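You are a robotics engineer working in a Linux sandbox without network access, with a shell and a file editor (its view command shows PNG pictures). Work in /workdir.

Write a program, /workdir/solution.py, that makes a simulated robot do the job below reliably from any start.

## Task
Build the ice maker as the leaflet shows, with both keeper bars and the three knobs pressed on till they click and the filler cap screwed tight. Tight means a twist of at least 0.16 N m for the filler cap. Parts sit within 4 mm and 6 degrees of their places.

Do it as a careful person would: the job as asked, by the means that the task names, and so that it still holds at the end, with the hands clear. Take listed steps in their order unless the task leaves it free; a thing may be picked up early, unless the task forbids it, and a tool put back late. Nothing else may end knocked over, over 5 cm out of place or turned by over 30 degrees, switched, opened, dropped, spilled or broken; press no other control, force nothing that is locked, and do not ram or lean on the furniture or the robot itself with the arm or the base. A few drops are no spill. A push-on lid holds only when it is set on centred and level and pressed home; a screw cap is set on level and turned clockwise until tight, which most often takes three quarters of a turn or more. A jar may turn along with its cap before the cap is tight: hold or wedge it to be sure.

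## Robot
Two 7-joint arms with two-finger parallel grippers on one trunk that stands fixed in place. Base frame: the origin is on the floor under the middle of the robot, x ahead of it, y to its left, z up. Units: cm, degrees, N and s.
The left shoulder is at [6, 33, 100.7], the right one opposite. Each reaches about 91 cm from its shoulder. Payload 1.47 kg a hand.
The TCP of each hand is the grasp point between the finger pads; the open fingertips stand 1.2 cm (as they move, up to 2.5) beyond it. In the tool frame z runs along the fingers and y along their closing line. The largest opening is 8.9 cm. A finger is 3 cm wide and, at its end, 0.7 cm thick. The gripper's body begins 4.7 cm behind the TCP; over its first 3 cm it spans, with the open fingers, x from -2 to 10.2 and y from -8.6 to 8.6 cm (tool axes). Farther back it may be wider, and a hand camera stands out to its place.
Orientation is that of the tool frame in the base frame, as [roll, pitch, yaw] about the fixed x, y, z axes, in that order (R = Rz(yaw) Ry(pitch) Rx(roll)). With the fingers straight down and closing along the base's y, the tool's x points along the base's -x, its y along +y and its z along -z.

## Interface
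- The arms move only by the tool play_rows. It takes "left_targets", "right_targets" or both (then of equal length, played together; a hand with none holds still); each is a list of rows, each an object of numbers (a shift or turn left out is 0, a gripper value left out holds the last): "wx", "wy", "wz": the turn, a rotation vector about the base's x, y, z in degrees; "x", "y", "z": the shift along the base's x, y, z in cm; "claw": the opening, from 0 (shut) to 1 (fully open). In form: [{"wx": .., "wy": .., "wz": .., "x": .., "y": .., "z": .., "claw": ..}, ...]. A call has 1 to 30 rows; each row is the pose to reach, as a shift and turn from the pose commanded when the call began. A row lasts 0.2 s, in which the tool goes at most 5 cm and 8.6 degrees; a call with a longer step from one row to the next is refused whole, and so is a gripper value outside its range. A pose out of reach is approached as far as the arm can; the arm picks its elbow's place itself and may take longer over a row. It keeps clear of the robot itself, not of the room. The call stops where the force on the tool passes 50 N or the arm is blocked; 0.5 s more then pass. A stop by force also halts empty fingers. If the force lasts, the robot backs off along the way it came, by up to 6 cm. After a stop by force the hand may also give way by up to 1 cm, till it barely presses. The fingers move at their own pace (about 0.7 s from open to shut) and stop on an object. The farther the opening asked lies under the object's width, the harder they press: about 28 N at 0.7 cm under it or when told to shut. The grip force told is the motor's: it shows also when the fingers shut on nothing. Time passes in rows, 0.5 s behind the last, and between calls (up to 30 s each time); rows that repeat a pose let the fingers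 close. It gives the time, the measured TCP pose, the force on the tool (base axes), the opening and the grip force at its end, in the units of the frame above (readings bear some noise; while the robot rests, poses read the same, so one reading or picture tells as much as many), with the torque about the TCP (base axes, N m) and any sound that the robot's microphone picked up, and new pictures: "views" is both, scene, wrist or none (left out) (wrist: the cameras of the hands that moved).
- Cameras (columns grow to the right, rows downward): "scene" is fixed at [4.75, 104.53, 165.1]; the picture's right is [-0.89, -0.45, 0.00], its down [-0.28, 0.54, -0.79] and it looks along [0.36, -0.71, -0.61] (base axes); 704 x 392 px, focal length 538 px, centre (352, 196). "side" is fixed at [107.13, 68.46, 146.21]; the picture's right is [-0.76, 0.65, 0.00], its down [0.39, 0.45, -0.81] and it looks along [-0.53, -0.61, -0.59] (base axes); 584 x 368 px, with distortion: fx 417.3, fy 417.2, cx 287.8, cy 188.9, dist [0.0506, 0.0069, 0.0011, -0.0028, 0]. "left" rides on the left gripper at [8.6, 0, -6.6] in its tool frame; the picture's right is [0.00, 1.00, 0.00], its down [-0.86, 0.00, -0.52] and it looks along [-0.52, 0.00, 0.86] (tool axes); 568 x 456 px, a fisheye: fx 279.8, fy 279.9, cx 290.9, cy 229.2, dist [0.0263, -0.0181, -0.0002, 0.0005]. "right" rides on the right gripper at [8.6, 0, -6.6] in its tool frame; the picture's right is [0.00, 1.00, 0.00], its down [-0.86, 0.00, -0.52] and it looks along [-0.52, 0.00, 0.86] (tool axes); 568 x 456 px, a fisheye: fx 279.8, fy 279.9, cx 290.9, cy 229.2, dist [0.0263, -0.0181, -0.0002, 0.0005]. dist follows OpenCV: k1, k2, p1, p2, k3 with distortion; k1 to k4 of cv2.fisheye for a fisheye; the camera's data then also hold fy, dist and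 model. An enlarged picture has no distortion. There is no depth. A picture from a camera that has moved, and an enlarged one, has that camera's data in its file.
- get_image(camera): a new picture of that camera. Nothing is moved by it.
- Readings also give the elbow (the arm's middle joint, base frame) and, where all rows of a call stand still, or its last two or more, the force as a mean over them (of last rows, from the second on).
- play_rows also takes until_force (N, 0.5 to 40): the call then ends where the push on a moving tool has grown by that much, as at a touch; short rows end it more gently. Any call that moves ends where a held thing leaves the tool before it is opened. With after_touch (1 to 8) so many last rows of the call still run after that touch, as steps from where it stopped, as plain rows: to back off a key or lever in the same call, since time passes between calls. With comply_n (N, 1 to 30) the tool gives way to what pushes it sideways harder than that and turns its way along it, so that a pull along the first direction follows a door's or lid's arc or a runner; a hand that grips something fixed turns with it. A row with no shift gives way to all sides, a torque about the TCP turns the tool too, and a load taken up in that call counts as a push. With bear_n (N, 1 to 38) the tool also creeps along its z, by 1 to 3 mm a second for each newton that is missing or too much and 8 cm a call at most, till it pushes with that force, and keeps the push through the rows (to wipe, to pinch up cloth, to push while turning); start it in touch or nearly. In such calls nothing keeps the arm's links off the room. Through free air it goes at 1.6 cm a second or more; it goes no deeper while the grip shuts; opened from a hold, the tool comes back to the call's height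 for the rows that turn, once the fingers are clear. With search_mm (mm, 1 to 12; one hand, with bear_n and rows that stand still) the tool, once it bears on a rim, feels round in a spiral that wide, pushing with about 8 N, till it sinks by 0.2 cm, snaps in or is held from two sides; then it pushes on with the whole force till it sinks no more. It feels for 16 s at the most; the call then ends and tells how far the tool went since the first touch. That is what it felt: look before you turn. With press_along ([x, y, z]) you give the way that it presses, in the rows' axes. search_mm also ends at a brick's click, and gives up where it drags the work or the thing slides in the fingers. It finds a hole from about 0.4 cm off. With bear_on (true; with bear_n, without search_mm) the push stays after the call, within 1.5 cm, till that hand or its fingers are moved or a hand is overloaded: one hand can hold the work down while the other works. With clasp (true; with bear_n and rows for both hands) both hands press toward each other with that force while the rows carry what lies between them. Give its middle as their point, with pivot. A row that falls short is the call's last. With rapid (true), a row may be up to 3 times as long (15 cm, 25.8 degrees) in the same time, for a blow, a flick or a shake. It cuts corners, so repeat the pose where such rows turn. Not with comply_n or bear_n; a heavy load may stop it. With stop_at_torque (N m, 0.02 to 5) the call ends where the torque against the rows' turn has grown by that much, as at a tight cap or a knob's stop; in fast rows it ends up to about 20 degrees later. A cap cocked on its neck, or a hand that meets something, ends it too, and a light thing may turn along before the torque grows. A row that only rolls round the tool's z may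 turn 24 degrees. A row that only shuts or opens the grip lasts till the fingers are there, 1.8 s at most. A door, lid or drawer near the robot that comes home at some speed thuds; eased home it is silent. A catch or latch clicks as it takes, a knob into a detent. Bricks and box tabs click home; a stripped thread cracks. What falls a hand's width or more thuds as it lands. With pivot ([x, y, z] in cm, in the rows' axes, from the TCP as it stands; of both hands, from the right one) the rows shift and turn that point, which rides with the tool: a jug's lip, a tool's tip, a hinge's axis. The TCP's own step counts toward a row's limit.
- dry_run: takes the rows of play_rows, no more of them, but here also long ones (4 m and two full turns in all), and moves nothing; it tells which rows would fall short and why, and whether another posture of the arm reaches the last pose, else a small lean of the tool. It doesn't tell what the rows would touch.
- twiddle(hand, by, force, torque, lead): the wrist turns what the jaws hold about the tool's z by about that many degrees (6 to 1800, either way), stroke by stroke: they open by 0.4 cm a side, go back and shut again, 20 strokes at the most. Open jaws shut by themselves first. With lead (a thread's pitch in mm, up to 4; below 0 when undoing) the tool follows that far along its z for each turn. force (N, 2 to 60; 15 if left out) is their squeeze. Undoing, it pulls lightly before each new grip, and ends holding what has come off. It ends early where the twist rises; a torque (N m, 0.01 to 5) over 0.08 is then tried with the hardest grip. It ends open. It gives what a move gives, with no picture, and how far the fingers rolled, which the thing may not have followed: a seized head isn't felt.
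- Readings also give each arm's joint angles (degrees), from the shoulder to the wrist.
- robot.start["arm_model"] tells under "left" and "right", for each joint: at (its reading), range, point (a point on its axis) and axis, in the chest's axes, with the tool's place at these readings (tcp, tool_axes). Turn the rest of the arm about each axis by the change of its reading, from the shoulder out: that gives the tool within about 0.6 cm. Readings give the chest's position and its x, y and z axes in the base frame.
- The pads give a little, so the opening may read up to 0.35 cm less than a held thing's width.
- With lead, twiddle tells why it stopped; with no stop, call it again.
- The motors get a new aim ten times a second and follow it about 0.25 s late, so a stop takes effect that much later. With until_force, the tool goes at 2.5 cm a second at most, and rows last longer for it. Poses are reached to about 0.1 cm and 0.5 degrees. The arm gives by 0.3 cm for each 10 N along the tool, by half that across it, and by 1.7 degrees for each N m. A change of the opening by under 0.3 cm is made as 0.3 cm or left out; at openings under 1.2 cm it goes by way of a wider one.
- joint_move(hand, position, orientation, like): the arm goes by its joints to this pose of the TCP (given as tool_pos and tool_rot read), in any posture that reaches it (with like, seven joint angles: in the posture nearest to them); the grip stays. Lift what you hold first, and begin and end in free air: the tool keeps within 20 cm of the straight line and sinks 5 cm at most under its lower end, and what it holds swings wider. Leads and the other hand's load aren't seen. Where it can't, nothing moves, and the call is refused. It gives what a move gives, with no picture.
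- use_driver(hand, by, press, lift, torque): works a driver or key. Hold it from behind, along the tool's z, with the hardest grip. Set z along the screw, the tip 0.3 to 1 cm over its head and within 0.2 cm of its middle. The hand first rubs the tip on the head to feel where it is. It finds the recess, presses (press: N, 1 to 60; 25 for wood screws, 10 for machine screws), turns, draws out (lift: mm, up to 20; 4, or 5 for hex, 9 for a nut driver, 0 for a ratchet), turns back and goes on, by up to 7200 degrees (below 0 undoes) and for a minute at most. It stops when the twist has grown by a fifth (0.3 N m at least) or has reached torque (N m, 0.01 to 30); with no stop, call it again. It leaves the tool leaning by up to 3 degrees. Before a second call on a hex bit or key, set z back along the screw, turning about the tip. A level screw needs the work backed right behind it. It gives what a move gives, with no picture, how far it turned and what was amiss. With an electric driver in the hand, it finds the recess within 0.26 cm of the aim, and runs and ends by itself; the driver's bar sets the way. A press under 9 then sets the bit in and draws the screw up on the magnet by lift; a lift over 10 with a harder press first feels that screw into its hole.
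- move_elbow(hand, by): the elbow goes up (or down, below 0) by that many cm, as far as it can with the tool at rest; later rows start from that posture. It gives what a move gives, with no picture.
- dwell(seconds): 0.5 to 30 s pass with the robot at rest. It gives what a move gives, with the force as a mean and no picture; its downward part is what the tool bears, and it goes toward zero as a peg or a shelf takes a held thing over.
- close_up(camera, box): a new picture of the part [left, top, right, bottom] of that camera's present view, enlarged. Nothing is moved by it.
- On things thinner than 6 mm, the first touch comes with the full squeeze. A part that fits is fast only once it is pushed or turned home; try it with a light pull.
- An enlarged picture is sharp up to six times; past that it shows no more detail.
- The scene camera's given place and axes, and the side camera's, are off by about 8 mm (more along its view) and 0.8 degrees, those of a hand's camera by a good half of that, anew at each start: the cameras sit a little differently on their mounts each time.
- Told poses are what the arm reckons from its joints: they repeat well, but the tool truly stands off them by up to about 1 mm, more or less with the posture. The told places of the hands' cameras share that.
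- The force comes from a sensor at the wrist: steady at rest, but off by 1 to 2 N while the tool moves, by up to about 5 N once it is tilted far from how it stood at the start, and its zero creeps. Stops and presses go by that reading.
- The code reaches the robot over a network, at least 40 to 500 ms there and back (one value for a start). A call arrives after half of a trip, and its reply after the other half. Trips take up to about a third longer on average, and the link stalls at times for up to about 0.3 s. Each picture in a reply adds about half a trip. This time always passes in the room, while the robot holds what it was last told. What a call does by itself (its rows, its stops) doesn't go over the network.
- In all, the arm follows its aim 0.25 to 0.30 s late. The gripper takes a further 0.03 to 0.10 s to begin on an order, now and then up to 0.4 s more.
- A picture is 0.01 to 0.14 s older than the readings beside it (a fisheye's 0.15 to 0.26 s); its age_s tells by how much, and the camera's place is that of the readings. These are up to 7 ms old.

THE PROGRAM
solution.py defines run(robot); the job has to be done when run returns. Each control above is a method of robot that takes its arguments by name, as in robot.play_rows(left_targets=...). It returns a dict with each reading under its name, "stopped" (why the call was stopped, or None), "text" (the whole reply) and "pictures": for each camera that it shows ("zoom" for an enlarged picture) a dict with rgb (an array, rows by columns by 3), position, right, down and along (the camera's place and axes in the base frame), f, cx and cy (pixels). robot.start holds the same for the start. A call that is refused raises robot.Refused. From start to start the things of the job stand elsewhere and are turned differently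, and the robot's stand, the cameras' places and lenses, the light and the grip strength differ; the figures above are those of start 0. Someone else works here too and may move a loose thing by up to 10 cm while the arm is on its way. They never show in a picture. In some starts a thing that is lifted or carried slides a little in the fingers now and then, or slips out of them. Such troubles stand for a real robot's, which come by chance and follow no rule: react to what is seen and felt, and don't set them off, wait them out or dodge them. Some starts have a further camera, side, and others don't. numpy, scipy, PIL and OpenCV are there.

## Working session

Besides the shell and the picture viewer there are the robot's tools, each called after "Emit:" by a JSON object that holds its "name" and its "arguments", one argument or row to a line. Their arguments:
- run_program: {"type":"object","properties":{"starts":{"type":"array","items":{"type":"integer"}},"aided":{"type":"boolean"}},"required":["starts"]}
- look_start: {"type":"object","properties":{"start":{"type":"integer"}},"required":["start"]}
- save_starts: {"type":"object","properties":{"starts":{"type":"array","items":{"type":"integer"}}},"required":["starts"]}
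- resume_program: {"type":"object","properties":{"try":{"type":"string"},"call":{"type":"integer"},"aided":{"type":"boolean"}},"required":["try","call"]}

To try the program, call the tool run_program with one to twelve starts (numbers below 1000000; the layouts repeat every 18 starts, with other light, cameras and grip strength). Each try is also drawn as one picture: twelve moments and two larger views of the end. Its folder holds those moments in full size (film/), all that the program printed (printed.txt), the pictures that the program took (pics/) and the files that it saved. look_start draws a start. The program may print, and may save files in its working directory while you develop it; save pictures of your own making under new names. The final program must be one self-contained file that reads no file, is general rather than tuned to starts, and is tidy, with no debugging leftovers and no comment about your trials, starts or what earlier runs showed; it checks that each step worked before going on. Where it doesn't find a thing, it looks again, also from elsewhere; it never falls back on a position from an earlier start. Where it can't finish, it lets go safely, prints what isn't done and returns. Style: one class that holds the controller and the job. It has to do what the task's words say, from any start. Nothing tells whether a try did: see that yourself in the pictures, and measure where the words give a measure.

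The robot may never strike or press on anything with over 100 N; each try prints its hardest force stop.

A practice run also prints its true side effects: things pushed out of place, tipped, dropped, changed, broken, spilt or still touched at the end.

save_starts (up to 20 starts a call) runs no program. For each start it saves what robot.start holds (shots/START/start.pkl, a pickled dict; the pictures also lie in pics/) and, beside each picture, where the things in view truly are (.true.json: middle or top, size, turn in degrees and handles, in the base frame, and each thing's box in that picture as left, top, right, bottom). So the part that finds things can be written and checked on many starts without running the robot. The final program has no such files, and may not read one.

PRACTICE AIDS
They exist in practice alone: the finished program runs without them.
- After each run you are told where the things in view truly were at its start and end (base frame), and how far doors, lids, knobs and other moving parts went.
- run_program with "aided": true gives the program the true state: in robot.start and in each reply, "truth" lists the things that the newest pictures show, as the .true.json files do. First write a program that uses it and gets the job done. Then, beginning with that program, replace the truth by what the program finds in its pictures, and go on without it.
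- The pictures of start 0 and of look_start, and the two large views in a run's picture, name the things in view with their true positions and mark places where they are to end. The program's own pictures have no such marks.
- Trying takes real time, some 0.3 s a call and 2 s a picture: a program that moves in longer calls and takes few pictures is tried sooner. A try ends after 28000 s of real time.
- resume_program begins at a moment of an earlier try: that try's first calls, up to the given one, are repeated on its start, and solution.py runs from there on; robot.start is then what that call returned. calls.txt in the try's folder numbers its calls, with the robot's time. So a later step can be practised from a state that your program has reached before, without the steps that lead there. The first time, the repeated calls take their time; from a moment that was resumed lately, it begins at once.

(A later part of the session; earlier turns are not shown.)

```bash
cd /workdir && sed -n 560,1120p p3_job.py
```

```text
                             FRAME.shape.solids[1:2], 0)
                votes += sign * (self.shows_table(view, points) - 0.3)[through].sum()
        return votes >= 0

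    def survey(self):
        """Finds the frame, the free table round it and the loose parts."""
        views = []
        for x, y in ((52, 8), (62, 0), (44, 16), (56, 28), (48, -10)):
            views.append(self.overview("left", x, y))
            frames = self.spot(views[-1], FRAME, [(0, *self.in_view(views[-1]))], 1)
            if frames and frames[0].score > 1:
                break
        else:
            raise RuntimeError("the frame is not to be seen")
        self.frame = levelled(frames[0].pose, self.table)
        self.wood = 0.62 * np.percentile(blueness(views[0].image), 15)
        self.seen, self.bare = np.zeros((2, *self.grid.shape[:2]), bool)
        self.chart(views[0])
        self.edge = self.grid[0, np.argmax(self.bare.sum(0) > 16), 0]
        views.append(self.overview("left", self.edge + 16, self.frame[1, 3] - 14))
        views.append(self.overview("left", self.edge + 22, 34))
        for view in views:
            self.chart(view)
        self.bare |= ~self.seen & self.covered(self.frame, 18, 14) | self.covered(self.frame, 11.6, 8)
        if not self.faces_right(views):
            self.frame = self.frame @ pose(turn=Z * 180)
        self.loose = []
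        for view in views:
            self.take_note(view, DRAWER)
        self.take_note(views[-1], COVER)

    # ------------------------------------------------------------------------ handling

    def elbow_room(self, part, tool, obstacles):
        """How far the open hand and its camera's sight stay from these (model, pose) in a grip."""
        outline = hand_outline(part.opening, part.width)
        sight = np.linspace((above(tool) @ CAMERA_MOUNT)[:3, 3], tool[:3, 3], 20)[:-4]
        swept = np.r_[carried(tool, outline), carried(above(tool), outline), sight]
        return min([clearance(carried(inv(m), swept), shape.solids) for shape, m in obstacles]
                   + [0.8])

    def awkwardness(self, part, tool, *later):
        """The cost of little room round the open hand, and of a twisted wrist there and later."""
        obstacles = [(thing.part.shape, thing.pose) for thing in self.loose]
        obstacles += [] if part is FRAME else self.in_the_way()
        twist = sum(angle_between(m[:2, 0], (m[:3, 3] - ARMS[part.hand].shoulder)[:2])
                    for m in (tool, *later))
        return twist / 100 - 6 * self.elbow_room(part, tool, obstacles)

    def plan_grip(self, part, lying, goal):
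        """The part, its pose (of those that are alike) and a grip that reaches it and the goal."""
        def tools(start, grip):
            return [start @ grip, goal @ grip] if part is UPRIGHT[part.name] else [start @ grip]

        def cost(option):
            return self.awkwardness(part, *tools(*option)) + angle_between(option[1][:3, 2], -Z) / 8

        options = [(lying @ pose(turn=Z * yaw), grip) for yaw in part.twins for grip in part.grips]
        for option in sorted(options, key=cost):
            places = tools(*option)
            if self.reaches(part.hand, places[0], *(shifted(m, Z * 7) for m in places)):
                return part, *option
        return None

    def hemmed_in(self, part, lying, goal):
        """Whether a part lies beside the frame, and too near it to be gripped."""
        x, y, z = abs(inv(self.frame) @ lying)[:3, 3]
        if part is DRAWER or z > 7 or not 0 < max(x - 10.6, y - 7) < 12:
            return False
        plan = self.plan_grip(part, lying, goal)
        return plan and self.elbow_room(part, plan[1] @ plan[2], self.in_the_way()) < 0.2

    def shove_frame(self, hand, points):
        """Pushes the frame away from these points, with fingers that pass between the knobs."""
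        room, shoves = self.room_map(self.bare), []
        for heading, half in ((0, 10.6), (90, 7), (180, 10.6), (270, 7)):
            way = pose(turn=Z * heading)[:3, 0]
            touch = downward(9.6 * Z - (half + 1.5) * way, heading)
            start = self.frame @ pose(-2 * way) @ touch
            for distance in (4, 7, 10, 13):
                goal = self.frame @ pose(distance * way)
                freed = min(9, clearance(carried(inv(goal), points), FRAME_BULK))
                overlap = -min(0, self.room_at(room, carried(goal, FOOTPRINT)))
                if goal[0, 3] > self.edge + 10 and self.reaches(hand, start, goal @ touch) \
                        and self.reaches("right", goal @ downward((6.6, 0, 18), 270)):
                    shoves.append((freed - 0.7 * overlap - distance / 10, start, goal @ touch))
        if shoves:
            _, start, end = max(shoves, key=lambda shove: shove[0])
            self.fly(hand, shifted(start, 8 * Z), 5.8)
            if not self.move(hand, start, until_force=5):
                self.move(hand, end, pace=0.5, until_force=10)
            self.move(hand, self.tool(hand) @ pose(1.5 * X))
            self.find_frame(hand)

    def examine(self, part, guess, goal):
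        """Measures a loose part from close by. Returns the plan for gripping it, or None."""
        plan = self.plan_grip(part, guess, goal)
        for _ in range(3):
            if not plan:
                break
            part, lying, grip = plan
            view = self.hover(part, lying, lying @ grip)
            fits = [self.measure(view, part, lying)]
            if self.upset and not part.is_long:
                region = lying[2, 3] - part.base - self.table, lying[:2, 3], 6
                fits += self.spot(view, part, [region], 1)
            found = best_of(fits)
            if not found or found.score < 0.9 or (found.key is not None and found.key < 0.4):
                return None
            plan = self.plan_grip(found.part, found.pose, goal)
            if plan and is_near(lying @ grip, plan[1] @ plan[2], 2.5, 35):
                break
        return plan

    def locate(self, part, goal):
        """Finds a loose part: where it was noted, or else by looking round.

        One that has left the hand comes first, as it may lie in the way of the others.
        """
        views, near = None, vec(self.edge + 20, -20 if part.hand == "right" else 35)
        first = self.frame
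        if self.left_at is not None:
            near, first = self.left_at[:3, 3], self.left_at
            if all(gap(thing.pose, first)[0] > 2 for thing in self.known(part)):
                self.take_note(self.overview(part.hand, *near[:2], height=32), part)
        while True:
            if self.known(part):
                thing = min(self.known(part),
                            key=lambda t: norm((t.pose - first)[:2, 3]) - 30 * t.score)
                self.loose = [other for other in self.loose if other is not thing]
                if thing.score > 1 and self.hemmed_in(thing.part, thing.pose, goal):
                    self.shove_frame(part.hand, extent(thing.part, thing.pose))
                plan = self.examine(thing.part, thing.pose, goal)
                if plan:
                    return plan
                near = thing.pose[:3, 3]
                if views is not None:
                    continue
            views = views or self.sweep(part.hand, near)
            view = next(views, None)
            if view is None:
                raise RuntimeError("it is not to be seen")
            self.take_note(view, part)

    def grasp(self, part, lying, grip):
        hand, goal = part.hand, lying @ grip
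        ready = goal @ pose(-5 * Z)
        self.approach(part, ready)
        self.way_out = hand, self.tool(hand)
        if self.move(hand, ready, goal, until_force=5):
            if not is_near(self.tool(hand), goal, 0.5, 3):
                raise RuntimeError("the fingers met something")
            self.move(hand, self.tool(hand) @ pose(-0.15 * Z))
        self.set_opening(hand, 0)
        if abs(self.opening(hand) - part.width) > 0.3:
            raise RuntimeError("the grip missed")
        self.held = Record(part=part, pose=inv(self.tool(hand)) @ lying, source=lying)
        self.way_out = None
        if part.is_long and hand == "right" and lying[2, 3] < self.table + 1.5 * BOARD:
            self.vacant.append(lying[:3, 3])

    def holds(self):
        return self.held and self.opening(self.held.part.hand) > self.held.part.width - 0.3

    def held_pose(self):
        return self.tool(self.held.part.hand) @ self.held.pose

    def move_held(self, goal, **options):
        """Moves the held part straight to a pose; tells whether something stopped it."""
        stopped = self.move(self.held.part.hand, goal @ inv(self.held.pose), **options)
        if not self.holds():
            raise RuntimeError("it slipped out")
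        return stopped

    def carry(self, goal, lift=OVER_PARTS):
        """Takes the held part over the goal. It goes low and is turned before it reaches the
        frame, so that it takes little harm if it slips."""
        def at_lift(tool):
            return shifted(tool, Z * (self.table + part.base + lift - (tool @ rider)[2, 3]))

        def clear(tool, way):
            return tool if part is FRAME else self.cleared(tool, body, way, 1.5)

        part, rider = self.held.part, self.held.pose
        body = np.r_[extent(part, rider), hand_outline(part.width, part.width)]
        end = goal @ inv(rider)
        end = clear(raised_to(end, at_lift(end)[2, 3]), Z)
        side = self.frame[:3, 1] * np.copysign(1, (inv(self.frame) @ self.held_pose())[1, 3])
        gate = clear(at_lift(end), side)
        path = [clear(at_lift(m), Z) for m in self.route(part.hand, gate, rider)]
        path = [raised_to(m, max(other[2, 3] for other in path[max(0, k - 1):k + 2]))
                for k, m in enumerate(path)]
        self.go(part.hand, self.within_reach(part.hand, path[0])[0], *path[1:],
                raised_to(path[-1], end[2, 3]), self.within_reach(part.hand, end)[0], pace=2.5)

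    def aim(self, seat):
        """Holds the part just off its seat, with both measured in one picture."""
        part = self.held.part
        for _ in range(4):
            if self.move_held(self.aim_pose(seat), until_force=6):
                raise RuntimeError("something is in the way")
            self.way_out = part.hand, self.tool(part.hand)
            both = np.r_[extent(part, self.held_pose()), extent(part, self.frame @ seat)]
            view = self.look(part.hand, both, 2 if part.is_long else 4.5)
            self.measure_held(view)
            hides_frame = part is DRAWER
            if not hides_frame and not self.track(view, [(part.shape, self.held_pose())]):
                raise RuntimeError("the frame is not where it was")
            if is_near(self.held_pose(), self.aim_pose(seat), 0.7, 3):
                return
        raise RuntimeError("the aim does not settle")

    def aim_pose(self, seat):
        part, m = self.held.part, self.frame @ seat
        shift = part.back * away_from_camera(m @ inv(self.held.pose))
        if part is BAR:
            shift = (self.frame - m)[:3, 3] * (0.4, 0.4, 0)
        return shifted(m @ pose(part.aim), shift)

    def measure_held(self, view):
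        """Updates how the held part sits between the pads, along which it can slide and turn."""
        part = self.held.part
        spin = 0.5 if part is COVER else 0.05  # only its round neck can turn about the tool's axis
        best = favoured(*(fit(view, part.shape, self.held_pose(),
                              (slide, 0.04, slide, 0.5, turn, max(0.4, spin * turn)),
                              axes=view.tool @ pose(2 * Z))
                          for slide, turn in ((0.05, 1), (0.25, 3), (0.7, 10))))
        if best is None or best.agreement < 0.5:
            raise RuntimeError("it does not sit in the fingers as it should")
        self.held.pose = inv(view.tool) @ best.pose

    def lower(self, goal, force=4):
        """Lets the held part down on a pose; returns how far above it the part came to rest."""
        self.settle(self.held.part.hand, shifted(goal, Z * 2.2) @ inv(self.held.pose))
        self.move_held(shifted(goal, -0.4 * Z), pace=0.25, until_force=force)
        return (self.held_pose() - goal)[2, 3]

    def let_go(self, retreat=5 * Z):
        part, self.left_at = self.held.part, self.held_pose()
        self.held = self.way_out = None
        self.set_opening(part.hand, part.opening)
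        self.move(part.hand, shifted(self.tool(part.hand), retreat))

    def press_home(self, way, **steps):
        """Presses with the shut right fingers on a part that lies at `way`, harder by these steps
        of the hands, and eases off again. Tells whether it has clicked."""
        self.way_out = "right", self.tool("right")
        self.set_opening("right", 0)
        unloaded = vec(*self.state["right_contact_force"])
        self.nudge(right=way)
        for count in range(1, 13):
            self.nudge(**steps)
            force = norm(unloaded - self.state["right_contact_force"])
            if self.clicked or force > PRESS_FORCE or self.state["stopped"]:
                break
        if not self.state["stopped"]:
            self.nudge(**{hand: -count * step for hand, step in steps.items()})
        self.move(*self.way_out, pace=1)
        self.way_out = None
        return self.clicked

    def put_back(self):
        held = self.held
        self.carry(held.source)
        self.move_held(shifted(held.source, 5 * Z))
        self.move_held(shifted(held.source, -1.0 * Z), pace=0.5, until_force=4)
        self.let_go()
        self.loose.append(Record(part=held.part, pose=held.source, score=1))

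    def tip_over(self):
        """Turns a part that had fallen on a wrong side, and lays it on a vacant place."""
        part, grip = self.held.part, inv(self.held.pose)
        goals = [pose(place + 4.5 * Z, Z * yaw) @ pose(turn=X * -part.tipping)
                 for place in self.vacant for yaw in ANY_YAW]
        for goal in sorted(goals, key=lambda m: self.awkwardness(part, shifted(m, -2 * Z) @ grip)):
            if self.reaches(part.hand, goal @ grip, shifted(goal, 6 * Z) @ grip):
                self.carry(goal)
                self.move_held(goal)
                self.move_held(shifted(goal, -4 * Z), pace=0.3, until_force=3)
                self.let_go(-6 * self.tool(part.hand)[:3, 2])
                return
        raise RuntimeError("no room to turn it over")

    def recover(self, hand, keep):
        """Backs off after a setback. A part still held is put back unless it is to be kept."""
        if not self.holds():
            if self.held:
                self.left_at, self.held = self.held_pose(), None
            self.upset |= self.left_at is not None
            self.set_opening(hand, min(FULL_OPENING, self.opening(hand) + 1.5))
        way_out, self.way_out = self.way_out, None
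        if way_out:
            self.move(*way_out, pace=1)
        if self.held and not keep:
            self.put_back()

    def attempts(self, hand, what, step, count=6):
        """Tries a step until it goes through."""
        for attempt in range(count + 1):
            try:
                if attempt:
                    self.recover(hand, keep=attempt % 2)
                if attempt == count:
                    break
                if attempt and not self.held:
                    self.find_frame(hand)
                return step()
            except (RuntimeError, self.robot.Refused) as trouble:
                print(f"{what}: {trouble}")
        raise RuntimeError(f"{what} failed {count} times")

    def check_seat(self, view, part, seat):
        """Judges whether a part that was let go sits in its place; if not, notes it as loose."""
        self.track(view, [(part.shape, self.frame @ seat)])
        found = favoured(*(fit(view, part.shape, self.frame @ seat, (shift,) * 3 + (turn,) * 3,
                               self.in_the_way()) for shift, turn in ((0.12, 1), (0.5, 4))))
        if found and found.agreement > 0.5:
            if is_near(found.pose, self.frame @ seat, 0.33, 3 if part.is_long else 5):
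                return
            self.loose.append(Record(part=part, pose=found.pose, score=2))
        raise RuntimeError("it does not sit in its place")

    def bring(self, part, seat):
        """Fetches a part, unless it is held, and aims it at its seat. Returns the grip."""
        for _ in range(4):
            if not self.held:
                self.grasp(*self.locate(part, self.frame @ seat @ pose(part.aim)))
            if self.held.part is part:
                break
            self.tip_over()
        else:
            raise RuntimeError("it does not come to lie the right way up")
        if gap(self.held_pose(), self.aim_pose(seat))[0] > 6:
            self.carry(self.aim_pose(seat))
        self.aim(seat)
        self.clicked = False
        return inv(self.held.pose)

    # ------------------------------------------------------------------------ the steps

    def move_frame(self, yaw, wish, front, hand):
        """Stands the frame on a free place, in two lifts if no one grip reaches both places."""
        goal = self.free_place(yaw, wish, front, hand)
        if not self.plan_grip(FRAME, self.frame, goal):
            halfway = yaw_of(between(self.frame, goal, 0.5))
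            self.lift_frame_to(self.free_place(halfway, (self.edge + 14, wish[1]), 0))
        self.lift_frame_to(goal)

    def lift_frame_to(self, goal):
        def step():
            if not self.held:
                plan = self.examine(FRAME, self.frame, goal)
                if not plan:
                    raise RuntimeError("it is not where it was")
                self.frame = plan[1]
                self.grasp(*plan)
            room = self.room_map(self.bare)
            swept = [carried(between(self.frame, goal, share), np.r_[FOOTPRINT, FOOTPRINT - Y])
                     for share in np.linspace(0, 1, 12)]
            turns_far = gap(self.frame, goal)[1] > 120
            self.carry(goal, 1.5 if self.room_at(room, np.concatenate(swept)) > 0.5
                       and not turns_far else 6)
            self.frame = levelled(self.held_pose(), self.table)
            self.lower(goal, 5)
            self.frame = self.stand = goal
            self.let_go()

        self.attempts("left", "moving the frame", step)
        self.left_at = None

    def stand_frame_for_drawer(self):
        """Turns the frame's opening toward the robot, with room for the drawer in front of it."""
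        self.survey()
        for _ in range(3):
            self.move_frame(-90, (max(55, self.edge + 20), 8), 14, "left")
            views = self.attempts("left", "calibrating", lambda: self.calibrate(
                "left", ((180, 31), (270, 5), (90, 45), (20, 0))))
            if self.faces_right(views):
                return
            self.frame = self.frame @ pose(turn=Z * 180)
        raise RuntimeError("the frame's opening is not to be seen")

    def insert_drawer(self, part, seat):
        """Leads the drawer in as far as the hand can follow it, then pushes it home."""
        if not self.held and not is_near(self.frame, self.stand, 3, 12):
            self.stand_frame_for_drawer()
        elif not self.held and self.left_at is not None and self.push_drawer_home("left"):
            return
        self.bring(part, seat)
        self.settle("left", self.frame @ seat @ pose((0, -14.4, 0.25)) @ inv(self.held.pose))
        self.move_held(self.frame @ seat @ pose((0, -9.5, 0.25)), pace=0.5, until_force=5)
        self.move_held(self.frame @ seat @ pose((0, -9.5, -0.3)), pace=0.2, until_force=3)
        self.let_go()
        if not self.push_drawer_home("left"):
            raise RuntimeError("it is not in the frame")

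    def push_drawer_home(self, hand):
        """Pushes with the open fingers beside the handle; tells whether it is seen to be home."""
        def pusher(depth):
            return self.frame @ downward((0, -8.7 - depth, 3.3), 270, 35)

        pushed = False
        for _ in range(5):
            self.fly(hand, shifted(pusher(9), 13 * Z), FULL_OPENING)
            view = self.look(hand, np.r_[extent(FRAME, self.frame),
                                         extent(DRAWER, self.frame @ pose(-10 * Y))], 1)
            if not self.track(view, spread=1.2):
                self.find_frame(hand)
                continue
            guesses = [self.frame @ pose((0, -depth, 0.5 - depth / 30), X * depth / 5)
                       for depth in range(0, 15, 2)]
            found = best_of(fit(view, DRAWER.shape, m, (0.15, 0.7, 0.1, 1, 0.3, 1.5),
                                self.in_the_way(), m) for m in guesses)
            if not found or found.agreement < 0.5 or found.tint < 0.5:
                break
            depth = -(inv(self.frame) @ found.pose)[1, 3]
            if depth < (0.6 if pushed else 0.25):
                return True
            if depth > 12.6:
                self.loose.append(Record(part=DRAWER, pose=found.pose, score=2))
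                break
            self.go(hand, shifted(pusher(depth + 2), 5 * Z))
            self.way_out = hand, self.tool(hand)
            self.go(hand, pusher(depth + 2), until_force=5)
            self.move(hand, pusher(-0.6), pace=0.4, rest=3, until_force=6)
            self.way_out, pushed = None, True
            self.go(hand, pusher(2.5), shifted(pusher(3), 6 * Z))
        return False

    def stand_frame_for_parts(self):
        """Turns the frame's front to the right, so that one hand can back what the other presses."""
        self.move_frame(0, (self.edge + 13, -4), 5, "right")
        self.park("left")
        self.attempts("right", "calibrating", lambda: self.calibrate(
            "right", ((180, 31), (90, 5), (270, 45), (270, 0))))
        if not self.attempts("right", DRAWER.name, lambda: self.push_drawer_home("right")):
            print("The drawer is not seen to be home.")
        view = self.overview("right", self.edge + 22, -22)
        for kind in (TRAY, BAR, KNOB, STRAINER, CAP):
            self.take_note(view, kind)

    def insert_resting(self, part, seat):
        """Sets down a part that only lies in its seat, feeling for the seat if it rests high."""
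        grip = self.bring(part, seat)
        if self.lower(self.frame @ seat) > 0.3:
            self.move(part.hand, rest=6, bear_n=8, search_mm=3, press_along=[0, 0, -1])
            if (self.held_pose() - self.frame @ seat)[2, 3] > 0.4:
                raise RuntimeError("it rests too high")
        self.let_go()
        self.check_seat(self.hover(part, self.frame @ seat, self.frame @ seat @ grip), part, seat)

    def insert_bar(self, part, seat):
        self.bring(part, seat)
        if self.lower(self.frame @ seat) > 0.45:
            raise RuntimeError("the holes missed the pegs")
        self.let_go(1.8 * Z)
        if not self.press_home(-1.0 * Z, right=-0.35 * Z):
            self.loose.append(Record(part=part, pose=self.frame @ seat, score=2))
            raise RuntimeError("no click")

    def insert_knob(self, part, seat):
        """Sets a knob on its shaft and presses it home while the left hand backs the frame."""
        def way_left():
            return (self.frame @ seat - self.held_pose())[:3, 3] @ inward

        grip = self.bring(part, seat)
        inward = self.frame[:3, 1]
        brace = self.frame @ downward((0.9 * seat[0, 3], 9.3, 9.2), 270, -20)
        self.fly("left", shifted(brace, 2.5 * inward), 4)
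        self.move("left", brace, pace=0.5, until_force=3)
        try:
            self.settle("right", self.frame @ seat @ pose(-2.2 * Y) @ grip)
            self.move_held(self.frame @ seat @ pose(0.5 * Y), pace=0.25, until_force=7)
            if way_left() > 0.3:
                self.move("right", rest=6, bear_n=12, search_mm=3, press_along=inward.tolist())
            if way_left() > 0.45:
                raise RuntimeError("the bore missed the shaft")
            self.let_go((carried(grip, 2.4 * Z)[1] + 3.1) * -inward)
            clicked = self.press_home(inward, right=0.4 * inward, left=-0.45 * inward)
        finally:
            self.move("left", shifted(brace, 4 * inward))
        view = self.view_frame("right", yaw_of(self.frame) + 270, 20)
        if not self.track(view, spread=1.2):
            self.find_frame("right")
        if not clicked:
            self.check_seat(view, part, seat)

    def screw_cap(self):
        """Turns the cap down in strokes, pressing so that the frame does not turn along."""
        def twist():
            return self.state["left_torque"][2] - unloaded

        self.park("right")
        part, grip = CAP_ON_NECK, CAP_ON_NECK.grips[0]
        at = self.frame @ SEATS[CAP.name][0]
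        found = fit(self.hover(part, at, at @ grip), part.shape, at, (0.4, 0.4, 0.3, 2, 2, 0.1))
        if not found or found.agreement < 0.6:
            raise RuntimeError("it is not to be seen on the neck")
        start = levelled(found.pose) @ grip
        self.go("left", shifted(start, 4 * Z))
        self.way_out = "left", self.tool("left")
        self.go("left", start, until_force=5)
        for _ in range(9):
            self.settle("left", start)
            unloaded = self.state["left_torque"][2]
            self.set_opening("left", 0)
            if self.move("left", spun(self.tool("left"), -116), spin=4, rest=0, bear_n=10,
                         stop_at_torque=CAP_TORQUE / 2):
                for _ in range(15):
                    self.command("play_rows", left_targets=[{"wz": -1.5}] * 3, bear_n=12)
                    if twist() > CAP_TORQUE:
                        self.cap_tight = True
                        break
            start = pose((self.tool("left") - start)[:3, 3]) @ start
            self.set_opening("left", part.opening)
            if self.cap_tight:
                break
            self.go("left", start, spin=20)
        else:
            raise RuntimeError("it does not get tight")
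        self.way_out = None
        self.move("left", shifted(self.tool("left"), 6 * Z))

    def install(self, part, insert):
        """Has `insert` put all parts of a kind in their seats."""
        self.park("left" if part.hand == "right" else "right")
        for seat in SEATS[part.name]:
            self.attempts(part.hand, part.name, lambda: insert(part, seat))
            self.built.append((part, seat))
            self.keep_best(part, self.missing(part))
            self.left_at = None

    def build(self):
        self.stand_frame_for_drawer()
        self.install(DRAWER, self.insert_drawer)
        self.stand_frame_for_parts()
        self.install(TRAY, self.insert_resting)
        self.install(BAR, self.insert_bar)
        self.install(KNOB, self.insert_knob)
        self.install(COVER, self.insert_resting)
        self.install(STRAINER, self.insert_resting)
        self.install(CAP, self.insert_resting)
        self.attempts("left", "screwing the cap", self.screw_cap, count=3)

    def run(self):
        def lay_down():
            if self.held:
                self.recover(self.held.part.hand, keep=False)

        for stage in (self.build, lay_down, lambda: self.park("right"), lambda: self.park("left")):
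            try:
                stage()
            except (RuntimeError, self.robot.Refused) as trouble:
                print(f"Stopped: {trouble}")
        undone = [kind.name for kind in (DRAWER, TRAY, BAR, KNOB, COVER, STRAINER, CAP)
                  if self.missing(kind)] + ["screwing the cap tight"] * (not self.cap_tight)
        print("Not done: " + ", ".join(undone) if undone else "The ice maker is built.")


def run(robot):
    IceMakerJob(robot).run()
```

```bash
cd /workdir && cat tf.py && echo ------- && cat t9.py && echo ---- && cat ed.py && cat raw.py && ls runs | tail -30 && du -sh runs && df -h . | tail -1
```

```text
import sys,pickle,glob,time,cv2,numpy as np
from clean import *
def load(run):
    return {v['n']:v for v in pickle.load(open(glob.glob(f'runs/{run}*')[0]+'/views.pkl','rb'))}
def job_for(v):
    j=IceMakerJob.__new__(IceMakerJob);j.table=74.0;j.frame=v['frame'];j.built=[(UPRIGHT[n],s) for n,s in v['built']];j.loose=[];j.upset=True;j.left_at=v['left_at']
    return j,make_view(dict(v['pic'],rgb=cv2.imdecode(v['pic']['rgb'],1)),v['tool'],v['mount'],v['opening'])
if __name__=='__main__':
    V=load(sys.argv[1])
    for n in map(int,sys.argv[2:]):
        j,view=job_for(V[n]);t=[t for t in V[n]['truth'] if t['name'].endswith('frame')][0];print(n,t['centre'],t['yaw'])
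        last=j.frame;asm=j.assembly();full=joined([FRAME.shape]+[placed(p.shape,s) for p,s in j.built if p is not DRAWER])
        for name,m in (('asm',asm),('full',full)):
            t0=time.time();c=scan(view,m,pose(Z*74),last[:2,3],25,yaw_of(last)+np.arange(-87,90,3),6)
            for g in c+[pose((*t['centre'][:2],74),Z*t['yaw'])]:
                f=fit(view,asm,g,(.5,.5,.04,.1,.1,2));print('  ',name,np.round(g[:2,3],1),round(yaw_of(g)),f and (np.round(f.pose[:2,3],1),round(f.agreement,2),f.count))
-------
from dev import *
st=pickle.load(open('shots/12/start.pkl','rb'))
class R: start=st
J=IceMakerJob(R)
N={id(p):p.name+n for p,n in zip(FALLEN,'Up Down 73 141 Side Over SideA SideB Side'.split())}
V=views(sys.argv[1]);part=P[sys.argv[2]]
for n in map(int,sys.argv[3:]):
    v=V[n]
    J.frame=v.frame;J.built=[(P[a.split()[-1]],s) for a,s in v.built];J.left_at=np.eye(4) if v.left_at is None else v.left_at;J.loose=[];J.upset=True
    t=time.time();J.take_note(v,part)
    print(n,round(time.time()-t,1),[(N.get(id(x.part),x.part.name),show(x)) for x in J.loose],[(t['centre'],t['yaw'],t['tilt']) for t in v.truth if part.name in t['name']])
    if J.loose:
        t=time.time();x=J.loose.pop(0);pl=J.plan_grip(x.part,x.pose,J.frame@SEATS[part.name][-1]@pose(part.aim));print(pl and (heading_of(pl[1]@pl[2]),(pl[1]@pl[2])[:3,3]),time.time()-t)
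----
class Ed:
    def __init__(s,p): s.p=p; s.s=open(p).read()
    def rep(s,a,b,n=1):
        assert s.s.count(a)==n,(s.s.count(a),a)
        s.s=s.s.replace(a,b)
    def span(s,a,b,new):
        i=s.s.index(a); j=s.s.index(b,i); s.s=s.s[:i]+new+s.s[j:]
    def save(s): open(s.p,'w').write(s.s)
# raw.py out cols scale run:n[:boost] ...
import sys,pickle,glob,cv2,numpy as np
out,cols,sc=sys.argv[1],int(sys.argv[2]),float(sys.argv[3]);ims=[];C={}
for a in sys.argv[4:]:
    r,n,*b=a.split(':')
    if r not in C: C[r]={l['n']:l for l in pickle.load(open(glob.glob(f'runs/{r}*')[0]+'/views.pkl','rb'))}
    im=cv2.imdecode(C[r][int(n)]['pic']['rgb'],1)[...,::-1].copy()
    if b: im=(np.clip(im/160.,0,1)**.6*255).astype(np.uint8)
    s=int(568*sc);k=s/max(im.shape[:2]);im=cv2.resize(im,None,fx=k,fy=k,interpolation=cv2.INTER_AREA);t=np.zeros((s,s,3),np.uint8);t[:im.shape[0],:im.shape[1]]=im[:s,:s]
    cv2.putText(t,a[4:],(3,12),0,.4,(0,255,255));ims.append(t)
while len(ims)%cols: ims.append(ims[0]*0)
cv2.imwrite(out,np.vstack([np.hstack(ims[i:i+cols]) for i in range(0,len(ims),cols)]))
018_start4
018_start9
019_start22
019_start27
019_start28
019_start30
020_start36
020_start37
020_start38
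020_start39
020_start41
020_start42
020_start43
020_start44
021_start55
021_start56
021_start57
021_start58
022_start61
022_start65
022_start67
022_start68
022_start70
022_start71
022_start73
022_start76
023_start88
023_start90
023_start93
023_start96
3.1G	runs
/dev/vda        252G  4.9G   77G   6% /
```

```bash
cd /workdir && grep -n "^> aim\|DROP at aim\|^[a-z].*: \|SKIPPED\|^> bring" runs/023_start*/log.txt | grep -A3 "bring cover" | grep -v "^--" | cut -c1-170 | head -60
```

```text
runs/023_start88/log.txt:1152:> bring cover [0.0, 0.0, 10.2, 0]
runs/023_start88/log.txt:1162:> aim [0.0, 0.0, 10.2, 0]
runs/023_start88/log.txt:1171:cover: the arm fell short
runs/023_start88/log.txt:1174:> bring cover [0.0, 0.0, 10.2, 0]
runs/023_start88/log.txt:1175:> aim [0.0, 0.0, 10.2, 0]
runs/023_start88/log.txt:1183:cover: the frame is not where it was
runs/023_start88/log.txt:1189:cover: it slipped out
runs/023_start90/log.txt:727:> bring cover [0.0, 0.0, 10.2, 0]
runs/023_start90/log.txt:738:> aim [0.0, 0.0, 10.2, 0]
runs/023_start90/log.txt:762:> bring strainer [0.0, 0.0, 12.7, 0]
runs/023_start90/log.txt:776:> aim [0.0, 0.0, 12.7, 0]
runs/023_start96/log.txt:799:> bring cover [0.0, 0.0, 10.2, 0]
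runs/023_start96/log.txt:810:  DROP at aim [0.06, 6.0, 17.17]
runs/023_start96/log.txt:814:cover: it slipped out (emulated)
runs/023_start96/log.txt:821:> bring cover [0.0, 0.0, 10.2, 0]
runs/023_start96/log.txt:851:cover: the grip missed
runs/023_start96/log.txt:860:> bring cover [0.0, 0.0, 10.2, 0]
runs/023_start96/log.txt:890:cover: the grip missed
runs/023_start96/log.txt:899:> bring cover [0.0, 0.0, 10.2, 0]
runs/023_start96/log.txt:929:cover: the grip missed
runs/023_start96/log.txt:938:> bring cover [0.0, 0.0, 10.2, 0]
runs/023_start96/log.txt:968:cover: the grip missed
runs/023_start96/log.txt:977:> bring cover [0.0, 0.0, 10.2, 0]
runs/023_start96/log.txt:1000:cover: the grip missed
runs/023_start96/log.txt:1004:SKIPPED cover failed 6 times
runs/023_start96/log.txt:1008:> bring strainer [0.0, 0.0, 12.7, 0]
```

```bash
cd /workdir && sed -n 799,860p runs/023_start96/log.txt | cut -c1-260
```

```text
> bring cover [0.0, 0.0, 10.2, 0]
> examine cover [72.0, 40.5, 75.6, 89] [52.7, 13.7, 91.3, 1]
   c474 joint l [68.95, 40.56, 98.0] [179.8, -0.3, -1.5] F[0.9, 0.0, -1.0] T[0.0, 0.13, 0.01] w3.96 q[-21, 35, 22, 68, -13, 78, -1] e[38, 121] t964  
   c475 play_ l [69.03, 40.72, 87.09] [179.8, -0.1, -0.9] F[1.2, 0.6, -0.5] T[-0.09, 0.17, 0.02] w6.48 q[-21, 39, 20, 80, -14, 63, 0] e[39, 120] t966  
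    truth#72 [('cover', [71.1, 40.7, 76.8], -91.0, 0)]
    fit#72 cover at [71.2, 40.68, 74.85] [-0.0, 0.1, 88.8] moved [-0.82, 0.14, -0.74] [0.1, 0.3, 0.1] a0.95 n313 t1.00 k1.0 s1.31
   c477 play_ l [71.22, 40.62, 84.35] [179.8, -0.2, -1.4] F[0.6, 0.1, -0.4] T[-0.02, 0.11, 0.01] w6.48 q[-19, 45, 19, 73, -15, 63, 0] e[39, 117] t968  
   c478 play_ l [71.16, 40.69, 79.39] [-179.7, -0.1, -1.4] F[0.9, 0.4, -0.2] T[-0.06, 0.13, 0.01] w6.48 q[-19, 49, 18, 75, -16, 57, 0] e[39, 116] t971 {'until_force': 5} 
   c479 play_ l [71.13, 40.68, 79.41] [-179.7, 0.3, -1.4] F[0.1, 0.0, -0.3] T[-0.1, 0.05, -0.05] w4.20 q[-18, 49, 18, 75, -16, 58, 0] e[39, 116] t972  
   c480 play_ l [52.68, 19.77, 95.84] [-179.9, 0.1, -89.1] F[1.0, 0.2, -1.9] T[-0.02, 0.16, 0.0] w4.20 q[-30, 5, 47, 114, -4, 62, -70] e[32, 129] t979  
   c481 play_ l [52.66, 19.8, 95.8] [-179.4, 0.2, -89.6] F[0.7, 0.6, -2.4] T[-0.09, 0.1, 0.02] w4.20 q[-30, 4, 47, 115, -4, 61, -70] e[32, 129] t980  
  DROP at aim [0.06, 6.0, 17.17]
   c482 play_ l [52.66, 19.8, 95.82] [-179.4, 0.2, -89.6] F[0.9, 0.5, -1.0] T[-0.08, 0.14, 0.02] w6.24 q[-30, 4, 47, 114, -4, 61, -70] e[32, 129] t981  
   c483 play_ l [52.65, 19.81, 99.82] [-179.4, 0.2, -89.6] F[0.9, 0.0, -0.4] T[0.01, 0.13, 0.0] w6.24 q[-30, 2, 47, 110, -2, 67, -72] e[31, 129] t982  
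   c484 play_ l [52.66, 19.8, 99.81] [-179.4, 0.2, -89.6] F[0.8, 0.1, -0.7] T[-0.01, 0.14, 0.0] w0.00 q[-30, 2, 47, 110, -2, 67, -72] e[32, 129] t984  
cover: it slipped out (emulated)
> recover 
   c485 play_ l [52.66, 19.8, 99.81] [-179.4, 0.2, -89.6] F[0.9, 0.0, -0.6] T[0.01, 0.14, 0.01] w1.48 q[-30, 2, 47, 110, -2, 67, -72] e[32, 129] t985  
> find_frame 
   c486 joint l [46.86, 13.69, 98.04] [179.8, -20.1, 0.1] F[0.3, 0.5, -0.9] T[-0.06, 0.0, -0.02] w1.48 q[67, -19, -36, 135, -30, 46, 49] e[39, 129] t988  
   c487 play_ l [46.86, 13.73, 96.93] [-179.8, -19.9, -0.1] F[0.4, 0.2, -1.4] T[-0.01, -0.01, 0.01] w8.88 q[67, -18, -36, 136, -30, 44, 49] e[38, 129] t990  
    truth#73 [('frame', [52.7, 13.7, 80.0], 1.0, 0), ('drawer', [52.8, 12.8, 76.7], 1.0, 0)]
> bring cover [0.0, 0.0, 10.2, 0]
   c489 play_ l [46.88, 19.77, 96.9] [180.0, -20.1, 0.0] F[0.2, 0.1, -1.0] T[0.0, -0.02, 0.0] w8.88 q[61, -25, -38, 141, -34, 44, 44] e[42, 128] t992  
    truth#74 []
  spot#74 [('cover', [50.5, 30.4, 74.1], 3, 1.05), ('cover', [44.7, 14.8, 80.1], -180, 0.9)]
> examine cover [50.5, 30.4, 74.1, 3] [52.7, 13.6, 91.3, 0]
   c491 play_ l [46.87, 19.82, 98.11] [180.0, -20.1, 0.0] F[0.0, 0.1, -0.9] T[-0.02, -0.04, 0.01] w8.88 q[62, -26, -38, 140, -34, 47, 45] e[43, 128] t1012  
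   c492 joint l [50.64, 27.48, 98.09] [180.0, 0.2, 92.6] F[0.5, 0.5, -0.7] T[-0.06, 0.08, -0.01] w8.88 q[80, -12, -69, 119, -13, 66, 109] e[38, 129] t1014  
   c493 play_ l [50.69, 27.38, 85.5] [-180.0, -0.1, 92.4] F[0.2, 0.0, -0.9] T[0.0, 0.03, 0.01] w6.48 q[73, 14, -67, 129, 18, 46, 86] e[25, 128] t1016  
    truth#75 [('cover', [50.4, 30.4, 76.8], -177.0, 180)]
    fit#75 cover at [50.57, 30.81, 74.59] [-0.3, 0.0, -177.5] moved [0.05, 0.38, 0.53] [-0.0, 0.2, 0.0] a0.79 n314 t1.00 k0.25 s1.07
   c495 play_ l [50.69, 27.4, 98.04] [-180.0, -0.2, 92.4] F[0.7, 0.2, -0.8] T[-0.03, 0.12, 0.0] w6.48 q[80, -11, -68, 119, -12, 66, 109] e[38, 129] t1018  
   c496 joint l [44.74, 30.44, 98.05] [-180.0, -20.0, -0.2] F[0.3, 0.0, -1.3] T[0.0, -0.03, 0.02] w6.48 q[26, -32, -20, 149, -19, 43, 18] e[39, 128] t1021  
   c497 play_ l [44.65, 30.39, 96.95] [180.0, -20.0, 0.3] F[0.6, -0.1, -0.8] T[0.03, 0.05, 0.02] w8.88 q[25, -31, -20, 150, -19, 41, 19] e[39, 128] t1022  
    truth#76 [('cover', [50.4, 30.4, 76.8], -177.0, 180)]
  spot#76 [('cover', [50.4, 30.3, 77.1], 2, 1.08)]
> examine cover [50.4, 30.3, 77.1, 2] [52.7, 13.6, 91.3, 0]
   c499 play_ l [44.64, 30.4, 98.08] [180.0, -20.0, 0.3] F[0.3, 0.0, -1.2] T[0.0, -0.02, 0.0] w8.88 q[25, -32, -20, 149, -19, 43, 19] e[39, 128] t1034  
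   c500 joint l [50.3, 33.35, 98.06] [-179.9, 0.1, -87.7] F[0.9, -0.2, -0.6] T[0.02, 0.14, 0.01] w8.88 q[66, -12, -62, 120, -12, 65, -78] e[38, 129] t1036  
   c501 play_ l [50.29, 33.36, 88.57] [-179.9, -0.1, -87.4] F[0.6, 0.2, -0.6] T[-0.01, 0.08, 0.0] w6.48 q[67, 2, -68, 130, 3, 48, -90] e[31, 129] t1038  
    truth#77 [('cover', [50.4, 30.4, 76.8], -177.0, 180)]
    fit#77 cover at [50.52, 30.48, 76.75] [0.1, 0.0, 2.5] moved [0.1, 0.14, -0.31] [0.2, 0.1, 0.1] a0.82 n314 t1.00 k0.16 s1.10
> examine cover [44.7, 14.8, 80.1, -180] [52.7, 13.6, 91.3, 0]
   c503 play_ l [50.29, 33.36, 98.06] [-179.8, -0.2, -87.3] F[1.0, 0.3, -0.5] T[-0.06, 0.16, 0.01] w6.48 q[67, -13, -63, 120, -13, 65, -77] e[39, 129] t1040  
   c504 joint l [44.65, 17.92, 98.11] [179.7, 0.0, -89.5] F[0.6, -0.1, -0.6] T[0.01, 0.09, 0.0] w6.48 q[74, -16, -48, 125, -13, 66, -57] e[38, 129] t1042  
   c505 play_ l [44.65, 17.74, 91.55] [-179.7, 0.1, -89.6] F[0.5, 0.4, -0.6] T[-0.05, 0.09, 0.01] w6.48 q[74, -10, -50, 133, -10, 53, -59] e[36, 130] t1044  
    truth#78 [('tray', [46.2, 12.4, 82.3], 1.0, 90)]
    fit#78 cover at [45.13, 15.11, 79.45] [-0.2, -4.8, 0.0] moved [0.48, 0.27, -0.61] [-0.3, -4.8, -0.4] a0.70 n199 t1.00 k0.58 s1.01
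   c507 play_ l [44.26, 15.09, 88.92] [-175.6, 0.0, -89.9] F[0.4, 0.2, -0.9] T[-0.03, 0.06, 0.0] w6.48 q[74, -8, -48, 137, -11, 44, -55] e[34, 130] t1046  
   c508 play_ l [44.8, 15.13, 83.92] [-174.9, -0.4, -89.9] F[0.6, 0.5, -0.5] T[-0.07, 0.08, 0.0] w6.48 q[75, 1, -49, 140, -1, 33, -63] e[30, 129] t1049 {'until_force': 5} 
   c509 play_ l [44.83, 15.17, 83.95] [-174.8, -0.4, -90.0] F[-0.1, 0.7, -0.5] T[0.06, -0.06, 0.14] w5.20 q[74, 1, -49, 140, -1, 33, -63] e[30, 129] t1055  
cover: the grip missed
> recover 
   c510 play_ l [44.84, 15.17, 83.83] [-174.8, -0.4, -90.0] F[0.2, 0.0, -0.8] T[0.0, 0.03, 0.01] w6.72 q[74, 1, -49, 140, -1, 33, -63] e[29, 129] t1056  
   c511 play_ l [44.21, 15.07, 88.99] [-175.8, 0.2, -89.9] F[0.3, 0.2, -0.8] T[-0.02, 0.05, 0.01] w6.72 q[77, -8, -50, 137, -12, 45, -55] e[34, 130] t1058  
> find_frame 
   c512 play_ l [44.23, 15.11, 98.14] [-175.8, 0.1, -89.9] F[0.3, 0.0, -0.6] T[0.01, 0.05, 0.01] w6.72 q[74, -17, -44, 128, -16, 62, -51] e[39, 129] t1059  
   c513 joint l [46.93, 13.56, 98.06] [-179.9, -20.2, 0.0] F[0.0, -0.1, -1.1] T[0.02, -0.05, 0.01] w6.72 q[67, -18, -36, 135, -30, 46, 49] e[39, 129] t1062  
   c514 play_ l [46.89, 13.63, 96.87] [179.9, -19.7, 0.0] F[0.2, 0.1, -1.0] T[-0.01, -0.01, 0.01] w8.88 q[67, -17, -36, 136, -30, 44, 49] e[38, 129] t1063  
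    truth#79 [('frame', [53.0, 13.6, 80.0], 0.0, 0), ('drawer', [53.1, 12.8, 76.7], 0.0, 0)]
> bring cover [0.0, 0.0, 10.2, 0]
```

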